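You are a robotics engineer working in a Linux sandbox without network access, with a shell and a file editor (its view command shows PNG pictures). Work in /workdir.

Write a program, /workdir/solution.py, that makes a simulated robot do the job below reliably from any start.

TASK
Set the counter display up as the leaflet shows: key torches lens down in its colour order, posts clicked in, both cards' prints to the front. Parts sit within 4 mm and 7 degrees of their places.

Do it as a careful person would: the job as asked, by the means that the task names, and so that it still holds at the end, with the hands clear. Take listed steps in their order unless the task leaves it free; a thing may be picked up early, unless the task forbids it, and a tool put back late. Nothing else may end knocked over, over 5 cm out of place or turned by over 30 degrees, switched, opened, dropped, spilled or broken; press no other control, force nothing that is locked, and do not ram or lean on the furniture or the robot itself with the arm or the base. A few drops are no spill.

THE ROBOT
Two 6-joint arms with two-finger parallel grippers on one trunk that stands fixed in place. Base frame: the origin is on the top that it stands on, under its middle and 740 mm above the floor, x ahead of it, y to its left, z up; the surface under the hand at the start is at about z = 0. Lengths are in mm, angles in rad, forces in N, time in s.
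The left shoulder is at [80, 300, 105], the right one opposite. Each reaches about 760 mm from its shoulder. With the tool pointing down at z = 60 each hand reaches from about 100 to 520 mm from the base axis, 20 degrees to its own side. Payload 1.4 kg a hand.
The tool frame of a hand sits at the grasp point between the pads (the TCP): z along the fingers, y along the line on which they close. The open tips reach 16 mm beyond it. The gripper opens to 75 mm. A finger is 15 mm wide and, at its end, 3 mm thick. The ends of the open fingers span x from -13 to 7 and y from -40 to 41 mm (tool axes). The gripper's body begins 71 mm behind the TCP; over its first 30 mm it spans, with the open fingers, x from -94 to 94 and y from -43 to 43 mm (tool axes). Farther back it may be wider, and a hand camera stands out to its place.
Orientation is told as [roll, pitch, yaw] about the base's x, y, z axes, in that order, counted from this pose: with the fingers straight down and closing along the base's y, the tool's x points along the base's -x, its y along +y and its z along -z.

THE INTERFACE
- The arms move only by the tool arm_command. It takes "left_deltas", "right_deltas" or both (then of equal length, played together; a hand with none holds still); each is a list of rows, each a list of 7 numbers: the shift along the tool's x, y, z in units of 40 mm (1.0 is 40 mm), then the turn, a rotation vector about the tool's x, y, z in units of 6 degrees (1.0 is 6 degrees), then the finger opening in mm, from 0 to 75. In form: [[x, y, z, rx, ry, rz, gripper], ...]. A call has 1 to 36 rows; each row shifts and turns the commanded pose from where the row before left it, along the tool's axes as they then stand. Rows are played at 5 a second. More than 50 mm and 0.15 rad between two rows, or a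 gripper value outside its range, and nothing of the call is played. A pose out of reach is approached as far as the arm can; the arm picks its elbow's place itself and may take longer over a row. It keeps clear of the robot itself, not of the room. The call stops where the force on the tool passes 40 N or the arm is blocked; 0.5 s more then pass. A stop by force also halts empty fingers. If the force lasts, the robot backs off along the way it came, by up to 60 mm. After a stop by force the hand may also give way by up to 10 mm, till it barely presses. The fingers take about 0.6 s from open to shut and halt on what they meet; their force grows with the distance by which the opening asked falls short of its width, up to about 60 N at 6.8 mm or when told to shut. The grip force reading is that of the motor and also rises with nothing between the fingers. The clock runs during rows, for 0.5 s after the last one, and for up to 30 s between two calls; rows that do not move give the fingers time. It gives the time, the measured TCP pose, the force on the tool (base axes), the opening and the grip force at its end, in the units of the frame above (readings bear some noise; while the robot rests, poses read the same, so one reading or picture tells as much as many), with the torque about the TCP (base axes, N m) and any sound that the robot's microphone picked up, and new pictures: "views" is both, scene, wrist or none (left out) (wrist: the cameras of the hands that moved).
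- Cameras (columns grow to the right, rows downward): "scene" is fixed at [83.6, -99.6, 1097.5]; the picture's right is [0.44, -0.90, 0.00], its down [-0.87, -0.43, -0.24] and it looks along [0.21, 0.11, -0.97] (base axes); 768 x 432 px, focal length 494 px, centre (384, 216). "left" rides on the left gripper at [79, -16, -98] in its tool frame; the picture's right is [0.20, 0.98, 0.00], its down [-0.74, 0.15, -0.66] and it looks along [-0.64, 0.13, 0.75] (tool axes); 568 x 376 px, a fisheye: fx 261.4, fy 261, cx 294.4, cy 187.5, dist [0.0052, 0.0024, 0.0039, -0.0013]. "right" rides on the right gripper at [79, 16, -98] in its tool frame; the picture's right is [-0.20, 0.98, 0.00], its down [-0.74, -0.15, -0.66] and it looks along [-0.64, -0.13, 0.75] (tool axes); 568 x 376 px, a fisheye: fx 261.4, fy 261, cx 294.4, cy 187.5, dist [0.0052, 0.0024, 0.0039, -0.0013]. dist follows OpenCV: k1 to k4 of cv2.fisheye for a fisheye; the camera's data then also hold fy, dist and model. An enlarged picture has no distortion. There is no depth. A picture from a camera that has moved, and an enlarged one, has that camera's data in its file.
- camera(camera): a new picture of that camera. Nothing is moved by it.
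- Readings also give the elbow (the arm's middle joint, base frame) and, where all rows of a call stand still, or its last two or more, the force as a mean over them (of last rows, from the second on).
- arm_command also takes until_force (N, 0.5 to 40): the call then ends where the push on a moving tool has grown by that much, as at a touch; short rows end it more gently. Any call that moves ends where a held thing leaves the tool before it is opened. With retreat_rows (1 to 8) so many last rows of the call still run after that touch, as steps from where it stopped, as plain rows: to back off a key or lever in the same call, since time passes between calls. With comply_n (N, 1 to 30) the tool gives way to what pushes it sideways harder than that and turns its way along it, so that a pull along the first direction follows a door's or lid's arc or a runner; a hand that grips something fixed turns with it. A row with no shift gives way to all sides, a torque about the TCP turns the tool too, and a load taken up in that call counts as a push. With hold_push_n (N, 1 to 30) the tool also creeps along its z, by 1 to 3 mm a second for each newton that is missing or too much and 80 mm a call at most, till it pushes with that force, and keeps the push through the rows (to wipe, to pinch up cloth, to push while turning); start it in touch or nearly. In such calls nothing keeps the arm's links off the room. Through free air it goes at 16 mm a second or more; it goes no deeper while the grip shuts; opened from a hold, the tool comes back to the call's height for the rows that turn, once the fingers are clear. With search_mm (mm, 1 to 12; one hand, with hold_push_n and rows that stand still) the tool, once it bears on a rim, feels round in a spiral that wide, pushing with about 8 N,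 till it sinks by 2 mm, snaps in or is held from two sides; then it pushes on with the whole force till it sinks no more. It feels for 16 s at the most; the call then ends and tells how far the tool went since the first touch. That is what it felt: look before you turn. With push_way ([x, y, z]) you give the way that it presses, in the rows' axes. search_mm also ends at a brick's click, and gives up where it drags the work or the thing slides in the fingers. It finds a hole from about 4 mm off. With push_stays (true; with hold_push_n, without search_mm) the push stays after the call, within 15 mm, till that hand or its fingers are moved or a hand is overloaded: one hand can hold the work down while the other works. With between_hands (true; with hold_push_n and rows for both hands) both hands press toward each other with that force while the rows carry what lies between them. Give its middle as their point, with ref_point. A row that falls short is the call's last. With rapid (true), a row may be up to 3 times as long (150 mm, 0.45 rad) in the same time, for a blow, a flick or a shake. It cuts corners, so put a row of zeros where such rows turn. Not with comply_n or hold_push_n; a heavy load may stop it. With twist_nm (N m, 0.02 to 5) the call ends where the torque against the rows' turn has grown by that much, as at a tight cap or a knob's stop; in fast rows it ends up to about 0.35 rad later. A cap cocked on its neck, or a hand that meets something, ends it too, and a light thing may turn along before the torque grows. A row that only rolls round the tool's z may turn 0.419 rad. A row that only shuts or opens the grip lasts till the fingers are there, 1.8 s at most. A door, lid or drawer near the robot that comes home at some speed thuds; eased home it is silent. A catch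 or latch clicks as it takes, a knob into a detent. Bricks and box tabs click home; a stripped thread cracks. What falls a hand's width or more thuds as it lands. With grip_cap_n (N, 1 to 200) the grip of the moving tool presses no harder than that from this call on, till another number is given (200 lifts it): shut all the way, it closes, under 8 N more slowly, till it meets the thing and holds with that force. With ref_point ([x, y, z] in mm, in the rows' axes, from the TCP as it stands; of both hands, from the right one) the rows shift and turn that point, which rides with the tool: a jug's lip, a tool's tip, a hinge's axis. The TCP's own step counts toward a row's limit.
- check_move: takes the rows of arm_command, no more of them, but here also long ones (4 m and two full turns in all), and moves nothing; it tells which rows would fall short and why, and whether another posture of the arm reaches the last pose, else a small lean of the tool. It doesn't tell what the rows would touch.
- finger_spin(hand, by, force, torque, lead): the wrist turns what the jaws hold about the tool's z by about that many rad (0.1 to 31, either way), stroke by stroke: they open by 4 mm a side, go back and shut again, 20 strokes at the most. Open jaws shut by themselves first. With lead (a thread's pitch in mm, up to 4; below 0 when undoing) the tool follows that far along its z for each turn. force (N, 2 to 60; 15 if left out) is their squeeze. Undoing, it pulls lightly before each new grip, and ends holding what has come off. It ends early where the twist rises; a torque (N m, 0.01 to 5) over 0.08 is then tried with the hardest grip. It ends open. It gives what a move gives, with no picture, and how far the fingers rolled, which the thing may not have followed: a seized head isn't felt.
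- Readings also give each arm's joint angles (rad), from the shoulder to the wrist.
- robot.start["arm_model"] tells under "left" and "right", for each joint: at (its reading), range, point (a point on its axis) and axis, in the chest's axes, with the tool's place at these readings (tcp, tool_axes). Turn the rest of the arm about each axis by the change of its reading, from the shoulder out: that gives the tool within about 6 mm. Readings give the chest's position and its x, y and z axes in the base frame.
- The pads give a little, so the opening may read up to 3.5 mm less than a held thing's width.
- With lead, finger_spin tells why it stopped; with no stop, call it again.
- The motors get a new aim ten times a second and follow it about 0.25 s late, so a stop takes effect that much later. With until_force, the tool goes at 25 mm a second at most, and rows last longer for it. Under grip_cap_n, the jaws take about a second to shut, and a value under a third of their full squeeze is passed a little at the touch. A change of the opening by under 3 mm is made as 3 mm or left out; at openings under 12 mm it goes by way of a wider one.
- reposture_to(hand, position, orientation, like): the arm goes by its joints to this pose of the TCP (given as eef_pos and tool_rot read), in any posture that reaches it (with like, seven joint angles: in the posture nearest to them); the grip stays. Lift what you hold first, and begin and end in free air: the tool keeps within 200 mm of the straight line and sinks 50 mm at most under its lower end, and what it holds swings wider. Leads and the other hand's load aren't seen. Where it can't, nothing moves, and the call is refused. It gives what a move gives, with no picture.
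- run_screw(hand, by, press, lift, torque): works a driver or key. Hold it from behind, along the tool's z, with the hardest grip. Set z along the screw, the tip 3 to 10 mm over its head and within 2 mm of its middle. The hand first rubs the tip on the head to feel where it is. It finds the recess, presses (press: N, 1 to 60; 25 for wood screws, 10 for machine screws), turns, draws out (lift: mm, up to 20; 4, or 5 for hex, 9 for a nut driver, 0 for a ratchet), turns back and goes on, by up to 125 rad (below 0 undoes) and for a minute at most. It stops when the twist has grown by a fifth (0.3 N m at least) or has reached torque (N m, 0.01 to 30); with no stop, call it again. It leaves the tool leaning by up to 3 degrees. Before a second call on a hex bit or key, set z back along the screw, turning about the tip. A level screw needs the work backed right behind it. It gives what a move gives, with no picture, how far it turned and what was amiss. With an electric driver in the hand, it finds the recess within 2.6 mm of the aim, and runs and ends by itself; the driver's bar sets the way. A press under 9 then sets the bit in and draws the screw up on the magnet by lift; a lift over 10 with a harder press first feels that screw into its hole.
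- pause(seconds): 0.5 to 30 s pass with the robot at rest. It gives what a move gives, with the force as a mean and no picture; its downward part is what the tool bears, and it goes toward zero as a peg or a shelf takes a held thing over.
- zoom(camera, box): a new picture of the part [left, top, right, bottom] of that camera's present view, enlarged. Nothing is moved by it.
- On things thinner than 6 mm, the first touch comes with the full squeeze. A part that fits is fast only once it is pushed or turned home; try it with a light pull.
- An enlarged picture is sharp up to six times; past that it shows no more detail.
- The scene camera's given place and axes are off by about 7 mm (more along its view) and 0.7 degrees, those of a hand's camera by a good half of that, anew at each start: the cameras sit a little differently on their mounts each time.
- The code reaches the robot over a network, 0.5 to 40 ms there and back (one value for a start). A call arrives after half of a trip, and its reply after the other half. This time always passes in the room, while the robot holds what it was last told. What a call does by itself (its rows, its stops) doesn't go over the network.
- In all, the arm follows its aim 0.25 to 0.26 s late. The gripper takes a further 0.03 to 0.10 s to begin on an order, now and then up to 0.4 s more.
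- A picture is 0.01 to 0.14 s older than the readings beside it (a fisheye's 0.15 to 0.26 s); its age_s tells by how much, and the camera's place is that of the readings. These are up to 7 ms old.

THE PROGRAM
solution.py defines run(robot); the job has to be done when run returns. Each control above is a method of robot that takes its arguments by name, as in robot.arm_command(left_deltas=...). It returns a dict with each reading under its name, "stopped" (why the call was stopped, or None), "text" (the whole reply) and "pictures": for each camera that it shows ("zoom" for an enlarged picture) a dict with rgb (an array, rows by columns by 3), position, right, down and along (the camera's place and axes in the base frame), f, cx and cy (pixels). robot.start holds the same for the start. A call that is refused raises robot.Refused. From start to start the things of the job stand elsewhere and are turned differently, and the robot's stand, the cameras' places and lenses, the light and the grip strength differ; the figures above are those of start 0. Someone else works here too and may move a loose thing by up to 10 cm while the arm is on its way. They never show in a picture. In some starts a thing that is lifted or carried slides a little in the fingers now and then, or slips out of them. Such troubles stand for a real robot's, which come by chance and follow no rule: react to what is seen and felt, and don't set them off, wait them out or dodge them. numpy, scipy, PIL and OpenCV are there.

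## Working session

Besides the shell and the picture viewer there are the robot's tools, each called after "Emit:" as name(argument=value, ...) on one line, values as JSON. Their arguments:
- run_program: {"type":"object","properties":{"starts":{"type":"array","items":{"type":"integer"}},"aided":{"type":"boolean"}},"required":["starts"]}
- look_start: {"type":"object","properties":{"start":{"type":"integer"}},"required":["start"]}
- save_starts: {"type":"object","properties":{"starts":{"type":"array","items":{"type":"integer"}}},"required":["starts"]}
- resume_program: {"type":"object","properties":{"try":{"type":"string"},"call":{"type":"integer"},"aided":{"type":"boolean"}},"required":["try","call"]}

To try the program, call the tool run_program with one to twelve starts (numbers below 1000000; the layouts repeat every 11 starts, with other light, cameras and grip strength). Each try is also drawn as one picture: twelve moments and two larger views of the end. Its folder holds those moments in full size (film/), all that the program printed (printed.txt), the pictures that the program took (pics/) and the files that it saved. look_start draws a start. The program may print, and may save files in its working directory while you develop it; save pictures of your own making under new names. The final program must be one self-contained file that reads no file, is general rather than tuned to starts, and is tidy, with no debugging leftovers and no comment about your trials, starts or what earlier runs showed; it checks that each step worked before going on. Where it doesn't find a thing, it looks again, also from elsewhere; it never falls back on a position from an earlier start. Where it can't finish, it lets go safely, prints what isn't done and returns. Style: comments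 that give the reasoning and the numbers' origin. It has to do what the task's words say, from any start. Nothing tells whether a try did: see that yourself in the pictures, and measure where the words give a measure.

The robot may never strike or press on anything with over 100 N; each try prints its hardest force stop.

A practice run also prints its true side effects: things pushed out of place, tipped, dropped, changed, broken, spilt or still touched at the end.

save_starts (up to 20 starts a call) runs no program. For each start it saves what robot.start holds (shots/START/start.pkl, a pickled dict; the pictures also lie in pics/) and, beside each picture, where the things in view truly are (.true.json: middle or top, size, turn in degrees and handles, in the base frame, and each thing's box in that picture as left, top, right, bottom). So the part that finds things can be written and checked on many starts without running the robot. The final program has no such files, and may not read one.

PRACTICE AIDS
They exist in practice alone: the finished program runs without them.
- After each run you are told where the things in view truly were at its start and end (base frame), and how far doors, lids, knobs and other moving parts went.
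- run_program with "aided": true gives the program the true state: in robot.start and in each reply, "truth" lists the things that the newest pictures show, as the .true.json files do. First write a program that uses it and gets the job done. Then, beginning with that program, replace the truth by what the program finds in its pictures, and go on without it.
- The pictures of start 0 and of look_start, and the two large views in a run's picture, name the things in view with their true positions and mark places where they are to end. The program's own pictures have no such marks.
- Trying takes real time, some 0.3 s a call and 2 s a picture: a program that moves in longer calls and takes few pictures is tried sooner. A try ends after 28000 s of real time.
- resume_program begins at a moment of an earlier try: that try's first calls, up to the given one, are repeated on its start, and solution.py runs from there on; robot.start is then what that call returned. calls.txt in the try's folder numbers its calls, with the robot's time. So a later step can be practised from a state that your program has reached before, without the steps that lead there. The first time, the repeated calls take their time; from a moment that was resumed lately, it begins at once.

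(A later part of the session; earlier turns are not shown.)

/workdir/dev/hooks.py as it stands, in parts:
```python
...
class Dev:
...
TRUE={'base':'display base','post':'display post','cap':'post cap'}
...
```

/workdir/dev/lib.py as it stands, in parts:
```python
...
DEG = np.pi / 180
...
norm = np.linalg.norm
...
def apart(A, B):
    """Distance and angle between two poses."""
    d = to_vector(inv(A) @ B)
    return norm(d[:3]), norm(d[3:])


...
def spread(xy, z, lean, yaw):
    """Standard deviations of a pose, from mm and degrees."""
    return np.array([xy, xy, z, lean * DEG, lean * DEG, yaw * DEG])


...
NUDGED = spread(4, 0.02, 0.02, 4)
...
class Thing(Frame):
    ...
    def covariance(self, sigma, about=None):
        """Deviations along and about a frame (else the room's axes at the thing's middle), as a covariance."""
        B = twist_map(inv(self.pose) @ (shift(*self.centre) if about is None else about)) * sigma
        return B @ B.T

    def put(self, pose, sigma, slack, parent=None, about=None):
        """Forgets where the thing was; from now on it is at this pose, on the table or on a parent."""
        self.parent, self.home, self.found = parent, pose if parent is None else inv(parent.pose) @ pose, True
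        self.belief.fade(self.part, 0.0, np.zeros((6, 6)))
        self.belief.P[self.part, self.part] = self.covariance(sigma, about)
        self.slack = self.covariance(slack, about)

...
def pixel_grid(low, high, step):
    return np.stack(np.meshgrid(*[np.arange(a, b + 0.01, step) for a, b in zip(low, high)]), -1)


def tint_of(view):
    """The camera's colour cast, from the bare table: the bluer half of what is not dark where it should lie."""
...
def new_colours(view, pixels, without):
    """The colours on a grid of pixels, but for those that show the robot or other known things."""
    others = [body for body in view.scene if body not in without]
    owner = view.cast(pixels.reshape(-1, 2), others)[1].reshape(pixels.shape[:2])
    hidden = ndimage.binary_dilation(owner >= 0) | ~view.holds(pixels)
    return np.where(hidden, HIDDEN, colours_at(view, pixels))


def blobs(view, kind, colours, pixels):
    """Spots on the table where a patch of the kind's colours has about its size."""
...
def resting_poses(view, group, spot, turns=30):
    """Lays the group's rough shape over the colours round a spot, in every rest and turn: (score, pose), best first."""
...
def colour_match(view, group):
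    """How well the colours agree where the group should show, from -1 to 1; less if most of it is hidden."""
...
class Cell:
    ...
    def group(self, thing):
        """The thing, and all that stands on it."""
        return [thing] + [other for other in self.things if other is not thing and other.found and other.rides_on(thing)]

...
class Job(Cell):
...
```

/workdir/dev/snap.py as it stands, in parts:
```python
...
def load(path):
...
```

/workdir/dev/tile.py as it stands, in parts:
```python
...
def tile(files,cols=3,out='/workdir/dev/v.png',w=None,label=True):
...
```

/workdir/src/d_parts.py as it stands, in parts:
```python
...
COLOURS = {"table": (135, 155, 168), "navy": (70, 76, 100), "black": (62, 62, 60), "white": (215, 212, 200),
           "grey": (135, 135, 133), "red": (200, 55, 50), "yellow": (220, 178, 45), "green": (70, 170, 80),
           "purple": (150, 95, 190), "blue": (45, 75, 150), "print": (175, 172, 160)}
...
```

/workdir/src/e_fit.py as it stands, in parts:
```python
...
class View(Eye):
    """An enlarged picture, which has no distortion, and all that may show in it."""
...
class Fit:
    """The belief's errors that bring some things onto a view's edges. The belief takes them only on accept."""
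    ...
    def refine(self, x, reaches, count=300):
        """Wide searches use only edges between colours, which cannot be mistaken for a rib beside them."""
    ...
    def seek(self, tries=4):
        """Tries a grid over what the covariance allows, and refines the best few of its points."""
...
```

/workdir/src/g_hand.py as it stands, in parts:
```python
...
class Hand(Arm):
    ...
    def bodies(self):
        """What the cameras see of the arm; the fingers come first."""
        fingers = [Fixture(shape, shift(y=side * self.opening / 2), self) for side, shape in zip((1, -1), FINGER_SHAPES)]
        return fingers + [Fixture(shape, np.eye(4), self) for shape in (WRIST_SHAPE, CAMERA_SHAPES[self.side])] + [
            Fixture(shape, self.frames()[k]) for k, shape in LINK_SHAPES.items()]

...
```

```bash
cd /workdir; cat dev/hooks.py dev/snap.py dev/mk.py dev/build.py dev/ed.py dev/fake.py dev/x_survey.py dev/tile.py tmp/det.py; ls runs shots
```

```text
"""dev-only instrumentation, appended to the sources in practice runs"""
import builtins,pickle,time,sys,os,traceback
np.set_printoptions(precision=2,suppress=True,linewidth=220)
class Dev:
    n=0;calls=0;t=0;log=None;t0=time.time();truth=None;view=None;cell=None
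def note(*a):
    if Dev.log is None: Dev.log=open('log.txt','w')
    Dev.log.write('[%d c%d %.0fs] '%(Dev.n,Dev.calls,time.time()-Dev.t0)+' '.join(str(v) for v in a)+'\n');Dev.log.flush()
def brief(T): return '(%.0f %.0f %.0f | %s)'%(*T[:3,3],' '.join('%.0f'%v for v in Rotation.from_matrix(T[:3,:3]).as_euler('xyz',degrees=True)))
class Wrapped:
    def __init__(s,robot): s.r=robot;s.start=robot.start;s.Refused=robot.Refused;Dev.truth=robot.start.get('truth');pickle.dump(robot.start,open('start.pkl','wb'))
    def __getattr__(s,name):
        def f(**k):
            Dev.calls+=1;r=getattr(s.r,name)(**k);Dev.truth=r.get('truth') or Dev.truth
            if name=='zoom': Dev.picture=r['pictures']['zoom'];Dev.cam=k['camera']
            else:
                Dev.reply={a:b for a,b in r.items() if a not in('pictures','truth')}
                extra=[l for l in r['text'].split('\n') if not l.startswith(('time','left_','right_','chest','left joints','right joints'))]
                if extra or r['stopped']: note('  >>',name,r['stopped'],extra)
            return r
        return f
def overlay(view,marks,x=None):
    b=view.camera.belief;x0=b.x
    if x is not None: b.x=x
    im=getattr(view,'im',None)
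    if im is None: im=np.clip(view.rgb[:,:,::-1]*1.15,0,255).astype(np.uint8)
    for m in marks:
        for p,o in zip(m.projection()[0],m.agreement()): cv2.circle(im,tuple(np.round(p*16).astype(int).clip(-99999,99999)),14,(0,255,0) if o else (0,0,255),-1,cv2.LINE_AA,4)
    b.x=x0;view.im=im;return im
_vi=View.__init__
def _view_init(s,*a):
    _vi(s,*a);Dev.n+=1;s.n=Dev.n;Dev.view=s
View.__init__=_view_init
def snapshot(name=None):
    c=Dev.cell;os.makedirs('snap',exist_ok=True)
    d=dict(x=c.belief.x,P=c.belief.P.astype(np.float64),picture={k:v for k,v in Dev.picture.items() if k!='rgb'},png=cv2.imencode('.png',Dev.picture['rgb'])[1],cam=Dev.cam,truth=Dev.truth,
      things=[(t.name,t.found,t.home,t.slack,None if t.parent is None else (t.parent.side if isinstance(t.parent,Arm) else c.things.index(t.parent))) for t in c.things],
      hands={k:(h.q,h.levers,h.opening,h.camera.home,h.aim,None if h.held is None else c.things.index(h.held)) for k,h in c.hands.items()},scene=c.scene_camera.home,wall=c.side_wall,far_left=c.far_left,tints=c.tints)
    pickle.dump(d,open('snap/%s.pkl'%(name or '%03d'%Dev.n),'wb'))
_cv=Cell.view
def _cell_view(s,*a,**k):
    v=_cv(s,*a,**k);Dev.cell=s;snapshot();return v
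Cell.view=_cell_view
_seek=Fit.seek
def _fit_seek(s,*a,**k):
    r=_seek(s,*a,**k)
    if not getattr(Dev,'quiet',False):
        os.makedirs('look',exist_ok=True);im=overlay(s.view,s.marks,s.x);cv2.imwrite('look/%03d.jpg'%s.view.n,im)
        b=s.belief;before=[inv(s.view.camera.pose)@t.pose for t in s.things];x0=b.x;b.x=s.x;after=[inv(s.view.camera.pose)@t.pose for t in s.things];b.x=x0
        note('  fit',Dev.cam,getattr(s.things[0],'name','finger')+'+'*(len(s.things)-1),'match %.2f surprise %.0f n %d'%(s.match,s.surprise,sum(map(len,s.marks))),'moved',' '.join('%.1f/%.1f'%(apart(p,q)[0],apart(p,q)[1]/DEG) for p,q in zip(before[:1],after)))
    return r
Fit.seek=_fit_seek
_rec=recognise
def recognise(view,group,spot):
    Dev.quiet=True
    try: r=_rec(view,group,spot)
    finally: Dev.quiet=False
    f=Fit(view,group,view.camera.belief.P);f.refine(f.start,(.8,));os.makedirs('look',exist_ok=True);cv2.imwrite('look/%03d.jpg'%view.n,overlay(view,f.marks,f.x))
    note('  rec',Dev.cam,group[0].name,spot.round(),r,'match %.2f colour %.2f'%(f.match,colour_match(view,group)) if r else '',brief(group[0].pose) if r else '');return r
TRUE={'base':'display base','post':'display post','cap':'post cap'}
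def versus(t):
    n='key torch' if 'torch' in t.name else TRUE.get(t.name,t.name);c=[x for x in Dev.truth or [] if x['name']==n]
    if not c: return ''
    x=min(c,key=lambda x:norm(x['centre']-t.centre));y=np.arctan2(t.pose[1,0],t.pose[0,0])/DEG
    return 'vs truth %s'%(t.centre-x['centre']).round(1)+('' if 'torch' in n else ' yaw %.1f tilt %s'%((y-x['yaw']+180)%360-180,x['tilt']))
"""load a snapshot of the belief with its picture"""
import sys,os,re,pickle;sys.path.insert(0,'/workdir/dev')
import libh as L
from libh import *
from fake import Fake
def kinds(): 
    K={}
    for v in list(vars(L).values())+list(L.TORCHES.values()):
        if isinstance(v,L.Kind): K[v.name]=v
    return K
def load(path):
    d=pickle.load(open(path,'rb'));run=os.path.dirname(os.path.dirname(os.path.abspath(path)))
    f=run+'/start.pkl'
    if not os.path.exists(f): f='/workdir/shots/%s/start.pkl'%run.split('start')[-1]
    r=Fake(f,L);c=Cell(r);K=kinds();Dev.cell=c;Dev.truth=d['truth']
    for name,found,home,slack,parent in d['things']:
        t=c.add(K[name]);t.found,t.home,t.slack=found,home,slack
    for t,(*_,parent) in zip(c.things,d['things']): t.parent=c.hands[parent] if isinstance(parent,str) else None if parent is None else c.things[parent]
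    c.belief.x,c.belief.P=d['x'],d['P'];c.scene_camera.home=d['scene'];c.side_wall=d['wall'];c.far_left=d.get('far_left');c.tints=d.get('tints',{})
    for k,(q,lev,op,cam,aim,held) in d['hands'].items():
        h=c.hands[k];h.q,h.levers,h.opening,h.camera.home,h.aim=q,lev,op,cam,aim;h.held=None if held is None else c.things[held]
        r.T[k]=h.reading(q);r.g[k]=op
    pic=dict(d['picture'],rgb=cv2.imdecode(d['png'],1));Dev.picture=pic;Dev.cam=d['cam']
    return c,View(pic,c.scene_camera if d['cam']=='scene' else c.hands[d['cam']].camera,c.bodies(),c.tints.get(d['cam'],0.))
def true_pose(name,k=0):
    t=[t for t in Dev.truth if t['name']==name][k];return shift(*t['centre'][:2],t['foot_top_z'][0])@turn(z=t['yaw']*DEG)
"""python3 dev/mk.py [experiment.py]: writes solution.py = sources + hooks + experiment"""
import sys;sys.path.insert(0,'/workdir/dev')
from build import source
s=source();open('/workdir/dev/lib.py','w').write(s)
h=open('/workdir/dev/hooks.py').read()
open('/workdir/dev/libh.py','w').write(s+'\n\n'+h)
open('/workdir/solution.py','w').write(s+'\n\n'+h+'\n\n'+open(sys.argv[1]).read())
import glob,sys
def source(skip=()):
    return '\n\n'.join(open(f).read() for f in sorted(glob.glob('/workdir/src/*.py')) if f.split('/')[-1][0] not in skip)
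if __name__=='__main__':
    open(sys.argv[1] if len(sys.argv)>1 else '/workdir/dev/lib.py','w').write(source())
def sub(f,a,b,n=1):
    f=f if f.startswith('/') else '/workdir/'+f
    s=open(f).read();assert a in s,(f,a);open(f,'w').write(s.replace(a,b,n))
def span(f,a,b,new):
    """replace from the start of a up to the start of b (None: the end)"""
    f=f if f.startswith('/') else '/workdir/'+f
    s=open(f).read();i=s.index(a);j=len(s) if b is None else s.index(b,i);open(f,'w').write(s[:i]+new+s[j:])
"""a kinematic stand-in for the robot, to catch plain bugs offline (pictures are blank)"""
import pickle,numpy as np
from scipy.spatial.transform import Rotation
class Fake:
    class Refused(Exception): pass
    def __init__(s,k,L):
        s.L=L;s.start=pickle.load(open(k if isinstance(k,str) else f'/workdir/shots/{k}/start.pkl','rb'));s.T={h:L.pose_in(s.start,h) for h in('left','right')};s.g={h:75 for h in s.T}
        s.cam={h:np.linalg.inv(s.T[h])@L.camera_in(s.start['pictures'][h]) for h in s.T};s.rows=0
    def reply(s):
        r=dict(stopped=None,text='time: 0')
        for h,T in s.T.items():
            r[h+'_eef_pos']=T[:3,3].tolist();r[h+'_tool_rot']=Rotation.from_matrix((T@s.L.POINTING_DOWN)[:3,:3]).as_euler('xyz').tolist();r[h+'_gripper_width']=s.g[h];r[h+'_contact_force']=[0,0,0]
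        return r
    def arm_command(s,**k):
        for h in s.T:
            for r in k.get(h+'_deltas',[]):
                d=np.array(r[:6])*[40,40,40,*[6*s.L.DEG]*3];assert np.linalg.norm(d[:3])<=50 and np.linalg.norm(d[3:])<=.15,d
                s.T[h]=s.T[h]@s.L.from_vector(d);s.g[h]=r[6];s.rows+=1
        return s.reply()
    def pause(s,**k): return s.reply()
    def zoom(s,camera,box):
        C=s.T[camera]@s.cam[camera] if camera!='scene' else s.L.camera_in(s.start['pictures']['scene'])
        return dict(stopped=None,text='',pictures={'zoom':dict(rgb=np.zeros((568,568,3),np.uint8),f=400,cx=284,cy=284,position=C[:3,3],right=C[:3,0],down=C[:3,1],along=C[:3,2])})
def run(robot):
    c=Job(Wrapped(robot));Dev.cell=c
    try:
        c.survey();c.read_leaflet();note(c.order)
    finally:
        for t in c.things: note(t.name,t.known,brief(t.pose),versus(t))
        snapshot('end')
import sys,cv2,numpy as np
def tile(files,cols=3,out='/workdir/dev/v.png',w=None,label=True):
    ims=[cv2.imread(f) if isinstance(f,str) else f for f in files]
    if w: ims=[cv2.resize(i,(w,int(i.shape[0]*w/i.shape[1])),interpolation=cv2.INTER_AREA if w<i.shape[1] else cv2.INTER_CUBIC) for i in ims]
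    W=max(i.shape[1] for i in ims);H=max(i.shape[0] for i in ims)
    rows=(len(ims)+cols-1)//cols
    M=np.zeros((rows*H,cols*W,3),np.uint8)
    for k,i in enumerate(ims):
        y,x=k//cols*H,k%cols*W
        M[y:y+i.shape[0],x:x+i.shape[1]]=i
        if label and isinstance(files[k],str): cv2.putText(M,files[k].split('/')[-1][:-4],(x+4,y+16),0,.5,(0,0,255),1)
    cv2.imwrite(out,M)
if __name__=='__main__':
    tile(sys.argv[3:],int(sys.argv[1]),w=int(sys.argv[2]))
import sys;sys.path.insert(0,'/workdir/dev')
from snap import *
L.note=print
for f in sys.argv[1:]:
    c0,v0=load(f);c=Job(c0.robot);Dev.cell=c;c.belief.x[:len(c0.belief.x)]=c0.belief.x;n=len(c0.belief.x);c.belief.P[:n,:n]=c0.belief.P
    for k,h in c.hands.items(): h0=c0.hands[k];h.q,h.levers,h.camera.home=h0.q,h0.levers,h0.camera.home
    hand=c.hands.get(Dev.cam);v=View(Dev.picture,hand.camera if hand else c.scene_camera,c.bodies());v.tint=tint_of(v)
    def cv(*a,**k): v.scene=c.bodies();return v
    c.close_view=cv;t0=time.time();c.discover(hand,v,[t for t in c.things if t.parent is None]);print(f,time.time()-t0)
    for t in c.things:
        if t.known: print(t.name,versus(t))
    if c.leaflet.known: print(colour_order(v,c.leaflet))
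runs:
002_start1
003_start3
004_start0
005_start0
006_start0
007_start0
008_start0
009_start0
009_start2
010_start1
010_start10
010_start3
010_start9
011_start0
012_start0
012_start9

shots:
0
1
10
2
3
4
5
6
7
8
9
```

View /workdir/start0/pics/000_scene.png

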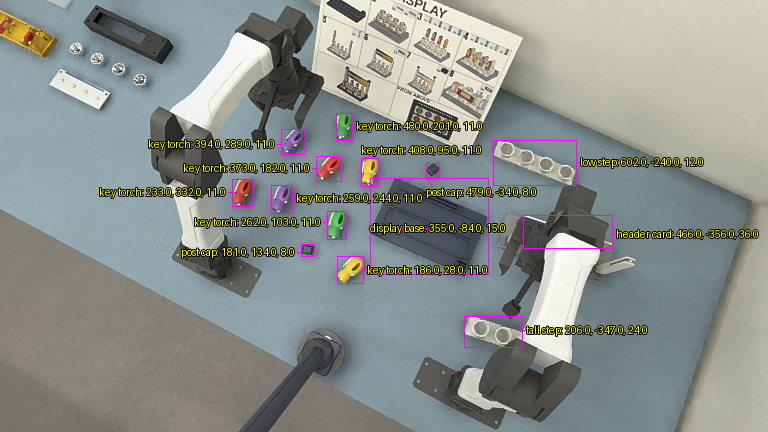

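```bash
cd /workdir; ls runs/012_start0 runs/012_start0/snap runs/012_start0/look | head -120; cat runs/012_start0/log.txt | head -80; ls pics old tmp
```

```text
runs/012_start0:
calls.txt
film
film.png
log.txt
look
pics
printed.txt
snap
solution.py
start.pkl

runs/012_start0/look:
001.jpg
002.jpg
004.jpg
005.jpg
006.jpg
007.jpg
008.jpg
009.jpg
010.jpg
011.jpg
012.jpg
013.jpg
014.jpg
015.jpg
016.jpg
017.jpg
018.jpg
019.jpg
021.jpg
022.jpg
023.jpg
025.jpg
026.jpg
027.jpg
028.jpg
029.jpg
031.jpg
032.jpg
033.jpg
034.jpg
036.jpg
037.jpg
039.jpg
040.jpg
041.jpg
042.jpg
043.jpg
044.jpg
046.jpg
047.jpg
049.jpg
051.jpg
054.jpg
055.jpg
057.jpg
058.jpg
060.jpg
061.jpg
063.jpg
064.jpg
065.jpg
067.jpg
068.jpg
069.jpg
071.jpg
072.jpg
073.jpg
074.jpg
075.jpg
076.jpg
077.jpg
078.jpg
079.jpg
080.jpg
081.jpg
082.jpg
083.jpg
084.jpg

runs/012_start0/snap:
003.pkl
004.pkl
005.pkl
006.pkl
007.pkl
008.pkl
009.pkl
010.pkl
011.pkl
012.pkl
013.pkl
014.pkl
015.pkl
016.pkl
017.pkl
018.pkl
019.pkl
020.pkl
021.pkl
022.pkl
023.pkl
024.pkl
025.pkl
026.pkl
027.pkl
028.pkl
029.pkl
030.pkl
031.pkl
032.pkl
033.pkl
034.pkl
035.pkl
036.pkl
037.pkl
038.pkl
039.pkl
[1 c3 3s cpu1]   fit left ['finger', 'finger'] match 0.79 surprise 2 n 843 moved 5.8/0.3 5.5/0.3
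[2 c7 6s cpu1]   fit right ['finger', 'finger'] match 0.79 surprise 2 n 840 moved 4.0/0.4 4.0/0.4
[4 c10 11s cpu3]   recognise scene rack [ 435. -354.   13.] True match 0.71 colour 0.61 (408.1 -357.8 0.0 | -0.0 -0.0 -82.6)
[5 c11 13s cpu4]   recognise scene base [355. -79.  15.] True match 0.84 colour 0.97 (351.8 -78.9 -0.0 | 0.0 -0.0 92.3)
[6 c12 15s cpu5]   recognise scene tall step [ 589. -236.   24.] True match 0.54 colour 0.50 (585.7 -233.1 -0.0 | 0.0 -0.0 93.3)
[7 c13 17s cpu6]   recognise scene low step [ 204. -337.   12.] False  
[8 c14 19s cpu7]   recognise scene low step [639. -38.  12.] False  
[9 c15 21s cpu8]   recognise scene red torch [236. 340.  11.] True match 0.83 colour 0.86 (201.7 335.3 12.6 | 101.4 -74.7 88.2)
[10 c16 23s cpu9]   recognise scene yellow torch [184.  33.  11.] True match 0.77 colour 0.74 (153.9 45.0 12.6 | 101.4 -74.7 60.4)
[11 c17 25s cpu10]   recognise scene green torch [479. 208.  11.] True match 0.70 colour 0.83 (450.7 197.9 12.6 | 101.4 -74.7 98.3)
[12 c18 27s cpu11]   recognise scene purple torch [261. 252.  11.] True match 0.65 colour 0.74 (227.7 247.7 12.6 | 101.4 -74.7 87.1)
[13 c19 29s cpu12]   recognise scene red torch [374. 188.  11.] True match 0.86 colour 0.80 (342.4 196.3 12.6 | 101.4 -74.7 66.5)
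[14 c20 31s cpu13]   recognise scene yellow torch [406. 101.  11.] True match 0.83 colour 0.56 (376.5 93.5 12.6 | 101.4 -74.7 95.5)
[15 c21 32s cpu13]   recognise scene green torch [260. 110.  11.] True match 0.74 colour 0.87 (229.8 105.9 12.6 | 101.4 -74.7 89.6)
[16 c22 34s cpu14]   recognise scene purple torch [395. 297.  11.] True match 0.57 colour 0.71 (363.5 302.8 12.6 | 101.4 -74.7 69.9)
[17 c23 37s cpu15]   recognise scene cap [477. -28.   8.] True match 0.82 colour 0.99 (476.6 -27.6 0.0 | 0.0 -0.0 156.7)
[18 c24 39s cpu17]   recognise scene cap [-29. -11.   8.] False  
[19 c25 40s cpu17]   recognise scene cap [675. -95.  10.] False  
[21 c27 44s cpu19]   recognise scene low step [ 306. -738.   12.] False  
[22 c28 46s cpu20]   recognise scene low step [269. 808.  12.] False  
[23 c29 48s cpu21]   recognise scene cap [180. 143.   8.] True match 0.76 colour 0.36 (179.7 143.1 0.0 | 0.0 0.0 107.8)
[25 c31 51s cpu22]   recognise scene leaflet [637.  -4.  38.] False  
[26 c32 52s cpu22]   recognise scene leaflet [717. -52.  38.] False  
[27 c33 54s cpu23]   recognise scene low step [274. 811.  12.] False  
[28 c35 58s cpu24]   fit right ['base'] match 0.84 surprise 1 n 298 moved 15.1/3.1
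[29 c36 59s cpu24]   fit right ['yellow torch'] match 0.58 surprise 2 n 196 moved 2.6/2.0
[31 c38 62s cpu25]   recognise right leaflet [ 790. 2308.   38.] False  
[32 c39 64s cpu26]   recognise right leaflet [999. 300.  38.] False  
[33 c41 67s cpu26]   fit left ['red torch'] match 0.85 surprise 1 n 271 moved 12.8/2.4
[34 c42 68s cpu27]   fit left ['purple torch'] match 0.52 surprise 0 n 341 moved 1.6/0.9
[36 c45 74s cpu28]   fit right ['rack', 'post', 'post', 'header card', 'price card'] match 0.81 surprise 2 n 1478 moved 3.5/0.2 3.4/0.1 3.5/0.1 3.5/0.2 3.5/0.2
[37 c46 75s cpu28]   fit right ['tall step'] match 0.10 surprise 5 n 207 moved 9.1/0.1
[39 c48 78s cpu29]   recognise right leaflet [828. -86.  38.] False  
[40 c49 79s cpu30]   recognise right leaflet [ 341. -716.   38.] False  
[41 c50 81s cpu31]   recognise right low step [ 207. -350.   12.] False  
[42 c51 83s cpu32]   recognise right low step [ 332. -818.   12.] False  
[43 c53 87s cpu32]   fit left ['green torch'] match 0.75 surprise 1 n 255 moved 6.1/0.3
[44 c54 88s cpu33]   fit left ['purple torch'] match 0.57 surprise 1 n 394 moved 2.9/0.2
[46 c56 91s cpu34]   recognise left leaflet [ 811. -104.   38.] False  
[47 c57 94s cpu35]   recognise left low step [859. -77.  12.] False  
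[49 c60 99s cpu36]   recognise left low step [ 224. -406.   12.] False  
[51 c62 102s cpu38]   recognise scene low step [ 206. -343.   12.] True match 0.57 colour 0.56 (205.8 -349.9 0.0 | -0.0 -0.0 98.9)
[54 c65 107s cpu39]   recognise scene leaflet [632.  -1.  38.] False  
[55 c66 108s cpu40]   recognise scene leaflet [705. -62.  38.] False  
[57 c70 120s cpu42]   fit right ['purple torch'] match 0.64 surprise 2 n 317 moved 9.8/0.9
[58 c71 121s cpu43]   fit right ['red torch'] match 0.73 surprise 1 n 248 moved 3.0/0.4
[60 c73 124s cpu43]   recognise right leaflet [586. 953.  38.] False  
[61 c75 127s cpu43]   fit left ['purple torch'] match 0.63 surprise 1 n 330 moved 5.6/0.9
[63 c77 129s cpu44]   recognise left leaflet [563. 871.  38.] False  
[64 c79 133s cpu45]   fit right ['base'] match 0.84 surprise 1 n 261 moved 2.1/0.3
[65 c80 134s cpu45]   fit right ['low step'] match 0.32 surprise 5 n 336 moved 9.0/0.6
[67 c82 137s cpu46]   recognise right leaflet [699.   3.  38.] False  
[68 c84 141s cpu46]   fit right ['purple torch'] match 0.51 surprise 0 n 308 moved 1.9/0.1
[69 c85 142s cpu47]   fit right ['red torch'] match 0.66 surprise 0 n 295 moved 1.1/0.6
[71 c87 144s cpu47]   recognise right leaflet [540. 180.  38.] True match 0.97 colour 0.76 (573.6 44.1 0.0 | -0.0 0.0 90.5)
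[72 c89 151s cpu49]   fit left ['base'] match 0.81 surprise 0 n 364 moved 1.4/0.2
[73 c90 152s cpu49]   fit left ['yellow torch'] match 0.80 surprise 0 n 413 moved 0.9/0.6
[74 c91 153s cpu49]   fit left ['green torch'] match 0.77 surprise 0 n 394 moved 1.6/0.8
[75 c93 155s cpu50]   fit right ['yellow torch'] match 0.67 surprise 0 n 239 moved 1.1/0.7
[76 c94 157s cpu50]   fit right ['green torch'] match 0.78 surprise 0 n 323 moved 1.8/0.5
[77 c95 158s cpu50]   fit right ['purple torch'] match 0.60 surprise 1 n 325 moved 2.8/0.1
[78 c97 160s cpu51]   fit left ['base'] match 0.92 surprise 1 n 252 moved 3.8/0.5
[79 c98 161s cpu51]   fit left ['yellow torch'] match 0.84 surprise 0 n 399 moved 0.4/0.7
[80 c99 162s cpu51]   fit left ['green torch'] match 0.74 surprise 0 n 389 moved 0.5/0.1
[81 c101 165s cpu52]   fit right ['yellow torch'] match 0.69 surprise 1 n 226 moved 3.3/1.0
[82 c102 167s cpu52]   fit right ['green torch'] match 0.74 surprise 1 n 250 moved 3.7/1.3
[83 c103 168s cpu52]   fit right ['yellow torch'] match 0.70 surprise 1 n 306 moved 2.7/0.2
[84 c104 169s cpu53]   fit scene ['leaflet'] match 0.20 surprise 3 n 292 moved 129.0/1.4
[84 c104 169s cpu53] leaflet True (575.6 44.2 0.0 | -0.0 0.0 90.8) 
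[84 c104 169s cpu53] rack True (407.8 -362.2 0.0 | 0.0 0.0 -82.7) 
[84 c104 169s cpu53] base True (352.0 -83.0 0.0 | 0.0 -0.0 92.1) vs truth [-3.  1.  0.] yaw -0.9 tilt 0
[84 c104 169s cpu53] tall step True (585.4 -238.0 -0.0 | 0.0 -0.0 93.1) vs truth [379.4 109.   -0.5] yaw 174.1 tilt 0
[84 c104 169s cpu53] low step True (203.3 -349.4 0.0 | -0.0 0.0 99.0) vs truth [-398.7 -109.4   -0.5] yaw 5.0 tilt 0
[84 c104 169s cpu53] red torch True (202.2 331.0 12.6 | 101.4 -74.7 88.2) vs truth [0.  3.8 0. ]
[84 c104 169s cpu53] yellow torch True (154.2 39.7 12.6 | 101.4 -74.7 61.0) vs truth [-2.2  1.9  0. ]
[84 c104 169s cpu53] green torch True (451.3 192.2 12.6 | 101.4 -74.7 98.2) vs truth [0.8 1.2 0. ]
[84 c104 169s cpu53] purple torch True (228.1 241.1 12.6 | 101.5 -74.7 87.1) vs truth [-0.   1.3  0. ]
[84 c104 169s cpu53] red torch True (342.4 190.6 12.6 | 101.4 -74.7 66.4) vs truth [-0.3  1.5  0. ]
[84 c104 169s cpu53] yellow torch True (375.6 87.2 12.6 | 101.4 -74.7 95.5) vs truth [-2.5  0.8  0. ]
[84 c104 169s cpu53] green torch True (229.6 97.2 12.6 | 101.4 -74.7 91.1) vs truth [-1.9  0.5  0. ]
old:
src1

pics:

tmp:
col.py
det.py
leaf.py
leaf2.py
log.txt
look
self.py
snap
```

```bash
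cd /workdir; cat tmp/col.py; ls runs/012_start0/pics | head -5; python3 dev/tile.py 4 380 runs/012_start0/look/{004,006,007,012,016,023,025,036,044,051,071,041}.jpg
```

```text
import sys;sys.path.insert(0,'/workdir/dev')
from snap import *
from tile import tile
ims=[]
for f in sys.argv[1:]:
    c,v=load(f);t=tint_of(v);v.tint=0 if t is None else t;print(f,t)
    g=pixel_grid((0,0),v.size-1,2);k=new_colours(v,g,[]);pal=np.array(list(COLOURS.values())+[(255,0,255)],np.uint8)
    a=cv2.resize(v.rgb,k.shape[::-1],interpolation=cv2.INTER_AREA);ims+= [np.ascontiguousarray(i[:284,:384,::-1]) for i in(a,pal[k])]
tile(ims,4)
000_left.json
000_left.png
000_right.json
000_right.png
000_scene.json
```

View /workdir/dev/v.png

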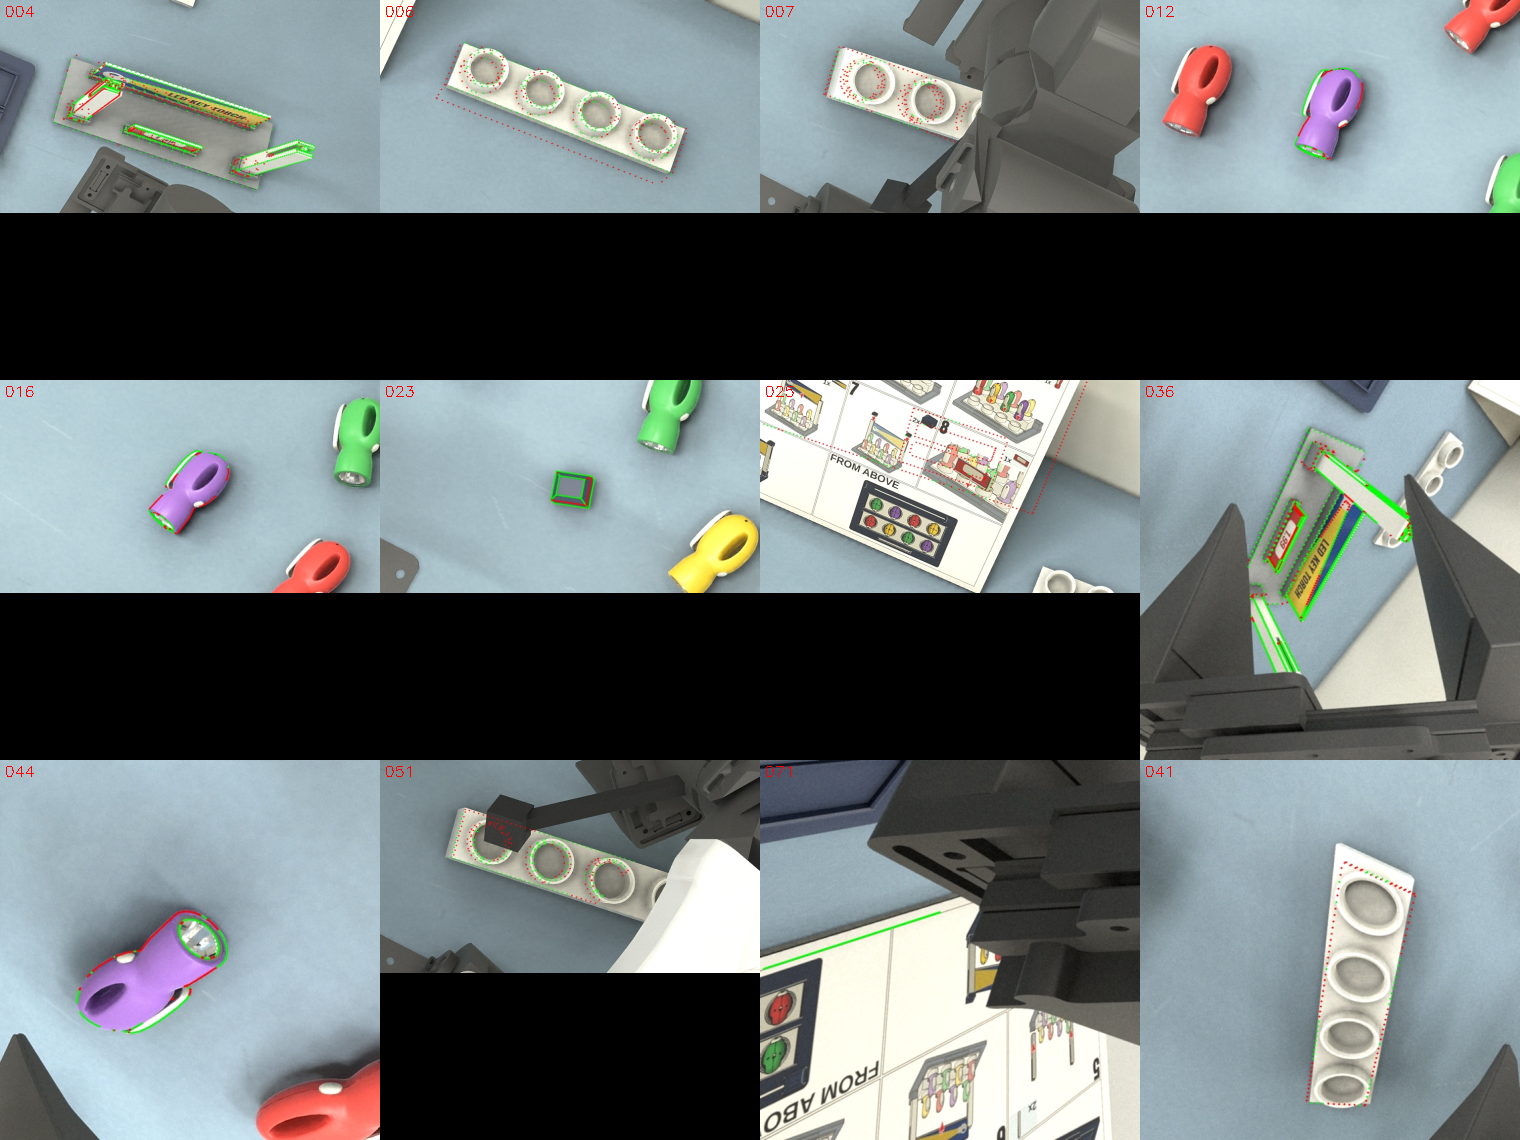

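```bash
cd /workdir; cat > tmp/ev.py <<'EOF'
import sys;sys.path.insert(0,'/workdir/dev')
from snap import *
import glob,json
L.note=lambda *a:None
def trials(view,group,spot):
    thing, belief, out = group[0], group[0].belief, []
    poses = resting_poses(view, group, spot)
    for score, pose in poses:
        alike = [apart(pose @ twin, other)[1] < 28 * DEG for *_, other in out for twin in thing.kind.twins]
        if score < max(0.25, poses[0][0] - 0.2) or any(alike) or len(out) == 3: continue
        thing.put(pose, spread(100, 0.02, 0.02, 30), NUDGED)
        near = np.zeros_like(belief.P);near[thing.part, thing.part] = thing.covariance(spread(3, 5, 1.5, 5))
        fit = Fit(view, group, belief.P.copy());worth = fit.refine(Fit(view, group, near).seek(2).x, (1.5, 0.8))
        belief.x = fit.x.copy();colours = colour_match(view, group);c=thing.centre;up=thing.pose[2,2];belief.x = fit.start.copy()
        out.append((worth+.3*colours+.5*score,worth,colours,score,c,up,pose))
    thing.found=False
    return max(out,key=lambda t:t[0],default=None)
def job(f):
    c0,v0=load(f);c=Job(c0.robot);Dev.cell=c;n=min(len(c0.belief.x),66);c.belief.x[:n]=c0.belief.x[:n];c.belief.P[:n,:n]=c0.belief.P[:n,:n]
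    for k,h in c.hands.items(): h0=c0.hands[k];h.q,h.levers,h.camera.home=h0.q,h0.levers,h0.camera.home
    hand=c.hands.get(Dev.cam);v=View(Dev.picture,hand.camera if hand else c.scene_camera,c.bodies());return c,v
if __name__=='__main__':
  Dev.quiet=True
  for run in sys.argv[1:]:
    k=int(run.split('start')[1])%11;truth={}
    for j in glob.glob(f'/workdir/shots/{k}/pics/*.true.json'):
        d=json.load(open(j));d=d['things'] if isinstance(d,dict) else d
        for t in d: truth[t['name'],tuple(np.round(t['centre']))]=t
    tints={}
    for f in sorted(glob.glob(run+'/snap/0*.pkl')):
        c,v=job(f)
        if v.f<(900 if Dev.cam=='scene' else 330):
            t=tint_of(v)
            if t is not None: tints[Dev.cam]=t
            continue
        v.tint=tints.get(Dev.cam,0.)
        pixels = pixel_grid((0, 0), v.size - 1, 4);colours = new_colours(v, pixels, ())
        for kind,t in {t.kind:t for t in c.things if t.parent is None}.items():
            sp=[s for s in blobs(v,kind,colours,pixels) if norm(v.pixels(s)-v.size/2)<110][:1]
            for s in sp:
                r=trials(v,c.group(t),s)
                if r is None: continue
                n='key torch' if 'torch' in t.name else {'rack':'price card'}.get(t.name,TRUE.get(t.name,t.name))
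                d=min([norm((np.array(x['centre'])-r[4])[:2]) for x in truth.values() if x['name']==n],default=-1)
                print(f[-24:-4].replace('/snap',''),Dev.cam,t.name,'worth %.2f col %.2f score %.2f'%r[1:4],'up %.1f'%r[5],'d %.0f'%d,flush=True)
EOF
cd tmp; ls ../runs/01[012]*/snap | wc -l; (timeout 550 python3 ev.py ../runs/012_start0 > ev0.txt 2>&1 & timeout 550 python3 ev.py ../runs/012_start9 > ev9.txt 2>&1; wait); cat ev0.txt ev9.txt | awk '{print}' | sort -k3,4 | cut -c4- | head -150
```

```text
214
2_start0/005 scene base worth 0.85 col 0.99 score 0.87 up 1.0 d 6
2_start0/028 right base worth 0.20 col 0.60 score 0.35 up 1.0 d 137
2_start0/064 right base worth 0.81 col 0.99 score 0.85 up 1.0 d 1
2_start0/072 left base worth 0.82 col 1.00 score 0.70 up 1.0 d 3
2_start0/078 left base worth 0.91 col 0.99 score 0.80 up 1.0 d 4
2_start9/005 scene base worth 0.85 col 0.98 score 0.92 up 1.0 d 11
2_start9/050 right base worth 0.83 col 0.76 score 0.43 up 1.0 d 8
2_start9/071 left base worth 0.82 col 0.98 score 0.58 up 1.0 d 21
2_start0/017 scene cap worth 0.82 col 0.97 score 0.90 up 1.0 d 7
2_start0/018 scene cap worth 0.37 col 0.68 score 0.70 up 1.0 d 257
2_start0/023 scene cap worth 0.76 col 0.34 score 0.29 up 1.0 d 9
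2_start0/029 right cap worth 0.77 col 0.47 score 0.40 up 1.0 d 2
2_start0/044 left cap worth 0.23 col 0.12 score 0.38 up 0.0 d 108
2_start0/051 scene cap worth 0.23 col 0.87 score 0.72 up 0.0 d 413
2_start0/057 right cap worth 0.49 col 0.39 score 0.31 up 1.0 d 118
2_start0/074 left cap worth 0.23 col 0.43 score 0.52 up 0.0 d 80
2_start0/076 right cap worth 0.38 col 0.52 score 0.33 up 1.0 d 90
2_start0/077 right cap worth 0.34 col 0.25 score 0.30 up 1.0 d 111
2_start9/009 scene cap worth 0.85 col 0.79 score 0.74 up 1.0 d 9
2_start9/020 scene cap worth 0.21 col 0.61 score 0.64 up 1.0 d 367
2_start9/027 scene cap worth 0.18 col 0.78 score 0.78 up 1.0 d 238
2_start9/037 right cap worth 0.83 col 0.87 score 0.86 up 1.0 d 7
2_start9/042 left cap worth 0.49 col 0.45 score 0.44 up 1.0 d 480
2_start9/065 left cap worth 0.15 col 0.28 score 0.33 up -0.0 d 477
2_start0/011 scene green torch worth 0.81 col 0.85 score 0.68 up -0.1 d 6
2_start0/015 scene green torch worth 0.86 col 0.88 score 0.81 up -0.1 d 9
2_start0/043 left green torch worth 0.79 col 0.78 score 0.74 up -0.1 d 9
2_start0/074 left green torch worth 0.79 col 0.72 score 0.64 up -0.1 d 3
2_start0/076 right green torch worth 0.87 col 0.69 score 0.64 up -0.1 d 2
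2_start0/080 left green torch worth 0.87 col 0.78 score 0.71 up -0.1 d 4
2_start0/082 right green torch worth 0.82 col 0.77 score 0.74 up -0.1 d 4
2_start9/016 scene green torch worth 0.79 col 0.74 score 0.55 up -0.1 d 8
2_start9/019 scene green torch worth 0.75 col 0.64 score 0.49 up -0.1 d 7
2_start9/039 left green torch worth 0.89 col 0.86 score 0.64 up -0.1 d 3
2_start9/053 right green torch worth 0.80 col 0.73 score 0.58 up -0.1 d 9
2_start0/054 scene leaflet worth 0.83 col 0.54 score 0.37 up 1.0 d -1
2_start9/024 scene leaflet worth 0.59 col 0.51 score 0.51 up 1.0 d -1
2_start0/004 scene low step worth 0.37 col 0.66 score 0.41 up -1.0 d 198
2_start0/006 scene low step worth 0.81 col 0.94 score 0.74 up 1.0 d 6
2_start0/019 scene low step worth 0.25 col 0.83 score 0.68 up 1.0 d 187
2_start0/022 scene low step worth 0.14 col 0.69 score 0.44 up 1.0 d 1096
2_start0/027 scene low step worth 0.15 col 0.58 score 0.44 up 1.0 d 1092
2_start0/036 right low step worth 0.33 col 0.70 score 0.37 up -0.0 d 134
2_start0/037 right low step worth 0.63 col 0.90 score 0.45 up 1.0 d 5
2_start0/041 right low step worth 0.55 col 0.93 score 0.65 up -1.0 d 414
2_start0/049 left low step worth 0.16 col 0.86 score 0.75 up 1.0 d 405
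2_start0/065 right low step worth 0.48 col 0.70 score 0.28 up -1.0 d 414
2_start9/003 scene low step worth 0.25 col 0.65 score 0.62 up 1.0 d 316
2_start9/006 scene low step worth 0.37 col 0.76 score 0.66 up 1.0 d 311
2_start9/007 scene low step worth 0.79 col 0.82 score 0.61 up 1.0 d 10
2_start9/008 scene low step worth 0.37 col 0.84 score 0.37 up -0.0 d 513
2_start9/017 scene low step worth 0.40 col 0.80 score 0.36 up -0.0 d 514
2_start9/030 right low step worth 0.84 col 0.80 score 0.68 up 1.0 d 8
2_start9/032 right low step worth 0.27 col 0.72 score 0.48 up -1.0 d 375
2_start9/042 left low step worth 0.29 col 0.65 score 0.52 up -0.0 d 673
2_start9/044 right low step worth 0.40 col 0.93 score 0.64 up 1.0 d 314
2_start9/049 right low step worth 0.49 col 0.62 score 0.37 up 0.0 d 305
2_start9/062 right low step worth 0.30 col 0.81 score 0.61 up 1.0 d 298
2_start9/065 left low step worth 0.29 col 0.84 score 0.58 up 1.0 d 321
2_start9/074 right low step worth 0.21 col 0.94 score 0.69 up 1.0 d 320
2_start9/077 scene low step worth 0.43 col 0.78 score 0.51 up 1.0 d 299
2_start9/083 right low step worth 0.85 col 0.96 score 0.52 up 1.0 d 18
2_start0/012 scene purple torch worth 0.82 col 0.82 score 0.74 up -0.1 d 8
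2_start0/016 scene purple torch worth 0.74 col 0.82 score 0.76 up -0.1 d 9
2_start0/034 left purple torch worth 0.84 col 0.80 score 0.69 up -0.1 d 6
2_start0/044 left purple torch worth 0.67 col 0.64 score 0.57 up -0.1 d 6
2_start0/057 right purple torch worth 0.68 col 0.56 score 0.54 up -0.1 d 3
2_start0/061 left purple torch worth 0.64 col 0.61 score 0.54 up -0.1 d 6
2_start0/068 right purple torch worth 0.65 col 0.38 score 0.37 up -0.1 d 1
2_start0/077 right purple torch worth 0.68 col 0.25 score 0.28 up -0.1 d 6
2_start9/021 scene purple torch worth 0.85 col 0.59 score 0.57 up -0.1 d 7
2_start9/025 scene purple torch worth 0.85 col 0.58 score 0.52 up -0.1 d 7
2_start9/026 scene purple torch worth 0.77 col 0.49 score 0.28 up -0.1 d 7
2_start9/028 scene purple torch worth 0.85 col 0.58 score 0.55 up -0.1 d 7
2_start0/004 scene rack worth 0.78 col 0.61 score 0.45 up 1.0 d 21
2_start0/008 scene rack worth 0.19 col 0.78 score 0.55 up 1.0 d 536
2_start0/019 scene rack worth 0.18 col 0.65 score 0.40 up 1.0 d 415
2_start0/025 scene rack worth 0.23 col 0.66 score 0.50 up 1.0 d 476
2_start0/036 right rack worth 0.66 col 0.67 score 0.44 up 1.0 d 23
2_start0/037 right rack worth 0.03 col 0.72 score 0.35 up 1.0 d 593
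2_start0/042 right rack worth 0.00 col 0.79 score 0.49 up 1.0 d 492
2_start0/054 scene rack worth 0.23 col 0.77 score 0.57 up 1.0 d 472
2_start0/084 scene rack worth 0.20 col 0.70 score 0.51 up 1.0 d 541
2_start9/004 scene rack worth 0.56 col 0.51 score 0.28 up 1.0 d 29
2_start9/024 scene rack worth 0.15 col 0.72 score 0.47 up 1.0 d 545
2_start9/029 right rack worth 0.20 col 0.30 score 0.27 up 1.0 d 163
2_start9/032 right rack worth 0.59 col 0.46 score 0.36 up 1.0 d 19
2_start9/047 right rack worth -0.00 col 0.75 score 0.59 up 1.0 d 672
2_start9/060 scene rack worth 0.20 col 0.72 score 0.48 up 1.0 d 596
2_start9/067 left rack worth 0.04 col 0.69 score 0.45 up 1.0 d 641
2_start9/073 left rack worth 0.20 col 0.76 score 0.45 up 1.0 d 525
2_start9/082 scene rack worth 0.21 col 0.71 score 0.43 up 1.0 d 484
2_start0/009 scene red torch worth 0.84 col 0.86 score 0.78 up -0.1 d 7
2_start0/013 scene red torch worth 0.89 col 0.80 score 0.78 up -0.1 d 7
2_start0/033 left red torch worth 0.83 col 0.87 score 0.70 up -0.1 d 10
2_start0/058 right red torch worth 0.61 col 0.63 score 0.59 up -0.1 d 5
2_start0/069 right red torch worth 0.56 col 0.44 score 0.43 up -0.1 d 3
2_start9/014 scene red torch worth 0.81 col 0.71 score 0.68 up -0.1 d 9
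2_start9/043 left red torch worth 0.63 col 0.53 score 0.52 up -0.1 d 9
2_start9/069 left red torch worth 0.53 col 0.47 score 0.46 up -0.1 d 14
2_start9/084 right red torch worth 0.59 col 0.48 score 0.47 up -0.1 d 21
2_start0/004 scene tall step worth 0.26 col 0.68 score 0.47 up 0.0 d 205
2_start0/006 scene tall step worth 0.55 col 0.51 score 0.53 up 1.0 d 396
2_start0/019 scene tall step worth 0.37 col 0.83 score 0.55 up -0.0 d 535
2_start0/022 scene tall step worth 0.25 col 0.49 score 0.25 up 0.0 d 1131
2_start0/027 scene tall step worth 0.11 col 0.65 score 0.40 up 1.0 d 1132
2_start0/036 right tall step worth 0.41 col 0.54 score 0.42 up 0.0 d 208
2_start0/037 right tall step worth 0.05 col 0.67 score 0.36 up 0.0 d 555
2_start0/041 right tall step worth 0.69 col 0.95 score 0.76 up 1.0 d 7
2_start0/049 left tall step worth 0.83 col 0.96 score 0.70 up 1.0 d 1
2_start0/065 right tall step worth 0.67 col 0.77 score 0.50 up 1.0 d 4
2_start0/084 scene tall step worth 0.26 col 0.77 score 0.58 up 1.0 d 636
2_start9/003 scene tall step worth 0.71 col 0.66 score 0.62 up 1.0 d 19
2_start9/004 scene tall step worth 0.22 col 0.29 score 0.30 up 1.0 d 242
2_start9/006 scene tall step worth 0.81 col 0.88 score 0.70 up 1.0 d 11
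2_start9/007 scene tall step worth 0.31 col 0.54 score 0.48 up 1.0 d 300
2_start9/029 right tall step worth 0.11 col 0.48 score 0.41 up 1.0 d 312
2_start9/030 right tall step worth 0.27 col 0.48 score 0.51 up 1.0 d 291
2_start9/032 right tall step worth 0.40 col 0.63 score 0.52 up -0.0 d 243
2_start9/042 left tall step worth 0.26 col 0.67 score 0.53 up -0.0 d 758
2_start9/044 right tall step worth 0.29 col 0.85 score 0.55 up 1.0 d 15
2_start9/049 right tall step worth 0.73 col 0.73 score 0.37 up 1.0 d 10
2_start9/062 right tall step worth 0.77 col 0.85 score 0.59 up 1.0 d 10
2_start9/065 left tall step worth 0.65 col 0.88 score 0.54 up 1.0 d 30
2_start9/074 right tall step worth 0.78 col 0.86 score 0.63 up 1.0 d 15
2_start9/077 scene tall step worth 0.74 col 0.88 score 0.53 up 1.0 d 15
2_start9/083 right tall step worth 0.26 col 0.43 score 0.33 up 1.0 d 302
2_start0/010 scene yellow torch worth 0.85 col 0.74 score 0.60 up -0.1 d 7
2_start0/014 scene yellow torch worth 0.84 col 0.56 score 0.51 up -0.1 d 6
2_start0/029 right yellow torch worth 0.66 col 0.47 score 0.46 up -0.1 d 3
2_start0/073 left yellow torch worth 0.77 col 0.71 score 0.58 up -0.1 d 1
2_start0/075 right yellow torch worth 0.82 col 0.75 score 0.68 up -0.1 d 1
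2_start0/079 left yellow torch worth 0.82 col 0.71 score 0.57 up -0.1 d 4
2_start0/081 right yellow torch worth 0.78 col 0.73 score 0.65 up -0.1 d 1
2_start0/083 right yellow torch worth 0.60 col 0.33 score 0.26 up -0.1 d 4
2_start9/015 scene yellow torch worth 0.71 col 0.69 score 0.64 up -0.1 d 9
2_start9/036 right yellow torch worth 0.81 col 0.41 score 0.37 up -0.1 d 8
2_start9/038 left yellow torch worth 0.78 col 0.79 score 0.66 up -0.1 d 23
2_start9/052 right yellow torch worth 0.62 col 0.62 score 0.61 up -0.1 d 12
```

```bash
cd /workdir/tmp; cat > col.py <<'EOF'
import sys;sys.path.insert(0,'/workdir/dev');sys.path.insert(0,'/workdir/tmp')
from ev import *
from tile import tile
ims=[]
for f in sys.argv[1:]:
    c,v=job(f);t=tint_of(v);v.tint=0 if t is None else t;print(f,t)
    g=pixel_grid((0,0),v.size-1,2);k=new_colours(v,g,[]);pal=np.array(list(COLOURS.values())+[(255,0,255)],np.uint8)
    a=cv2.resize(v.rgb,k.shape[::-1],interpolation=cv2.INTER_AREA);ims+= [np.ascontiguousarray(i[:284,:384,::-1]) for i in(a,pal[k])]
tile(ims,4)
EOF
python3 col.py ../runs/012_start0/snap/{068,077,023,083,003,020,024}.pkl ../runs/012_start9/snap/{026,004,024}.pkl
```

```text
../runs/012_start0/snap/068.pkl [0.12 0.11 0.09]
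../runs/012_start0/snap/077.pkl [0.09 0.09 0.06]
../runs/012_start0/snap/023.pkl [0.09 0.09 0.04]
../runs/012_start0/snap/083.pkl [0.07 0.07 0.04]
../runs/012_start0/snap/003.pkl [0.08 0.07 0.04]
../runs/012_start0/snap/020.pkl [0.09 0.08 0.04]
../runs/012_start0/snap/024.pkl [0.09 0.09 0.05]
../runs/012_start9/snap/026.pkl [0.07 0.09 0.05]
../runs/012_start9/snap/004.pkl [ 0.01  0.01 -0.02]
../runs/012_start9/snap/024.pkl [0.1  0.1  0.08]
```

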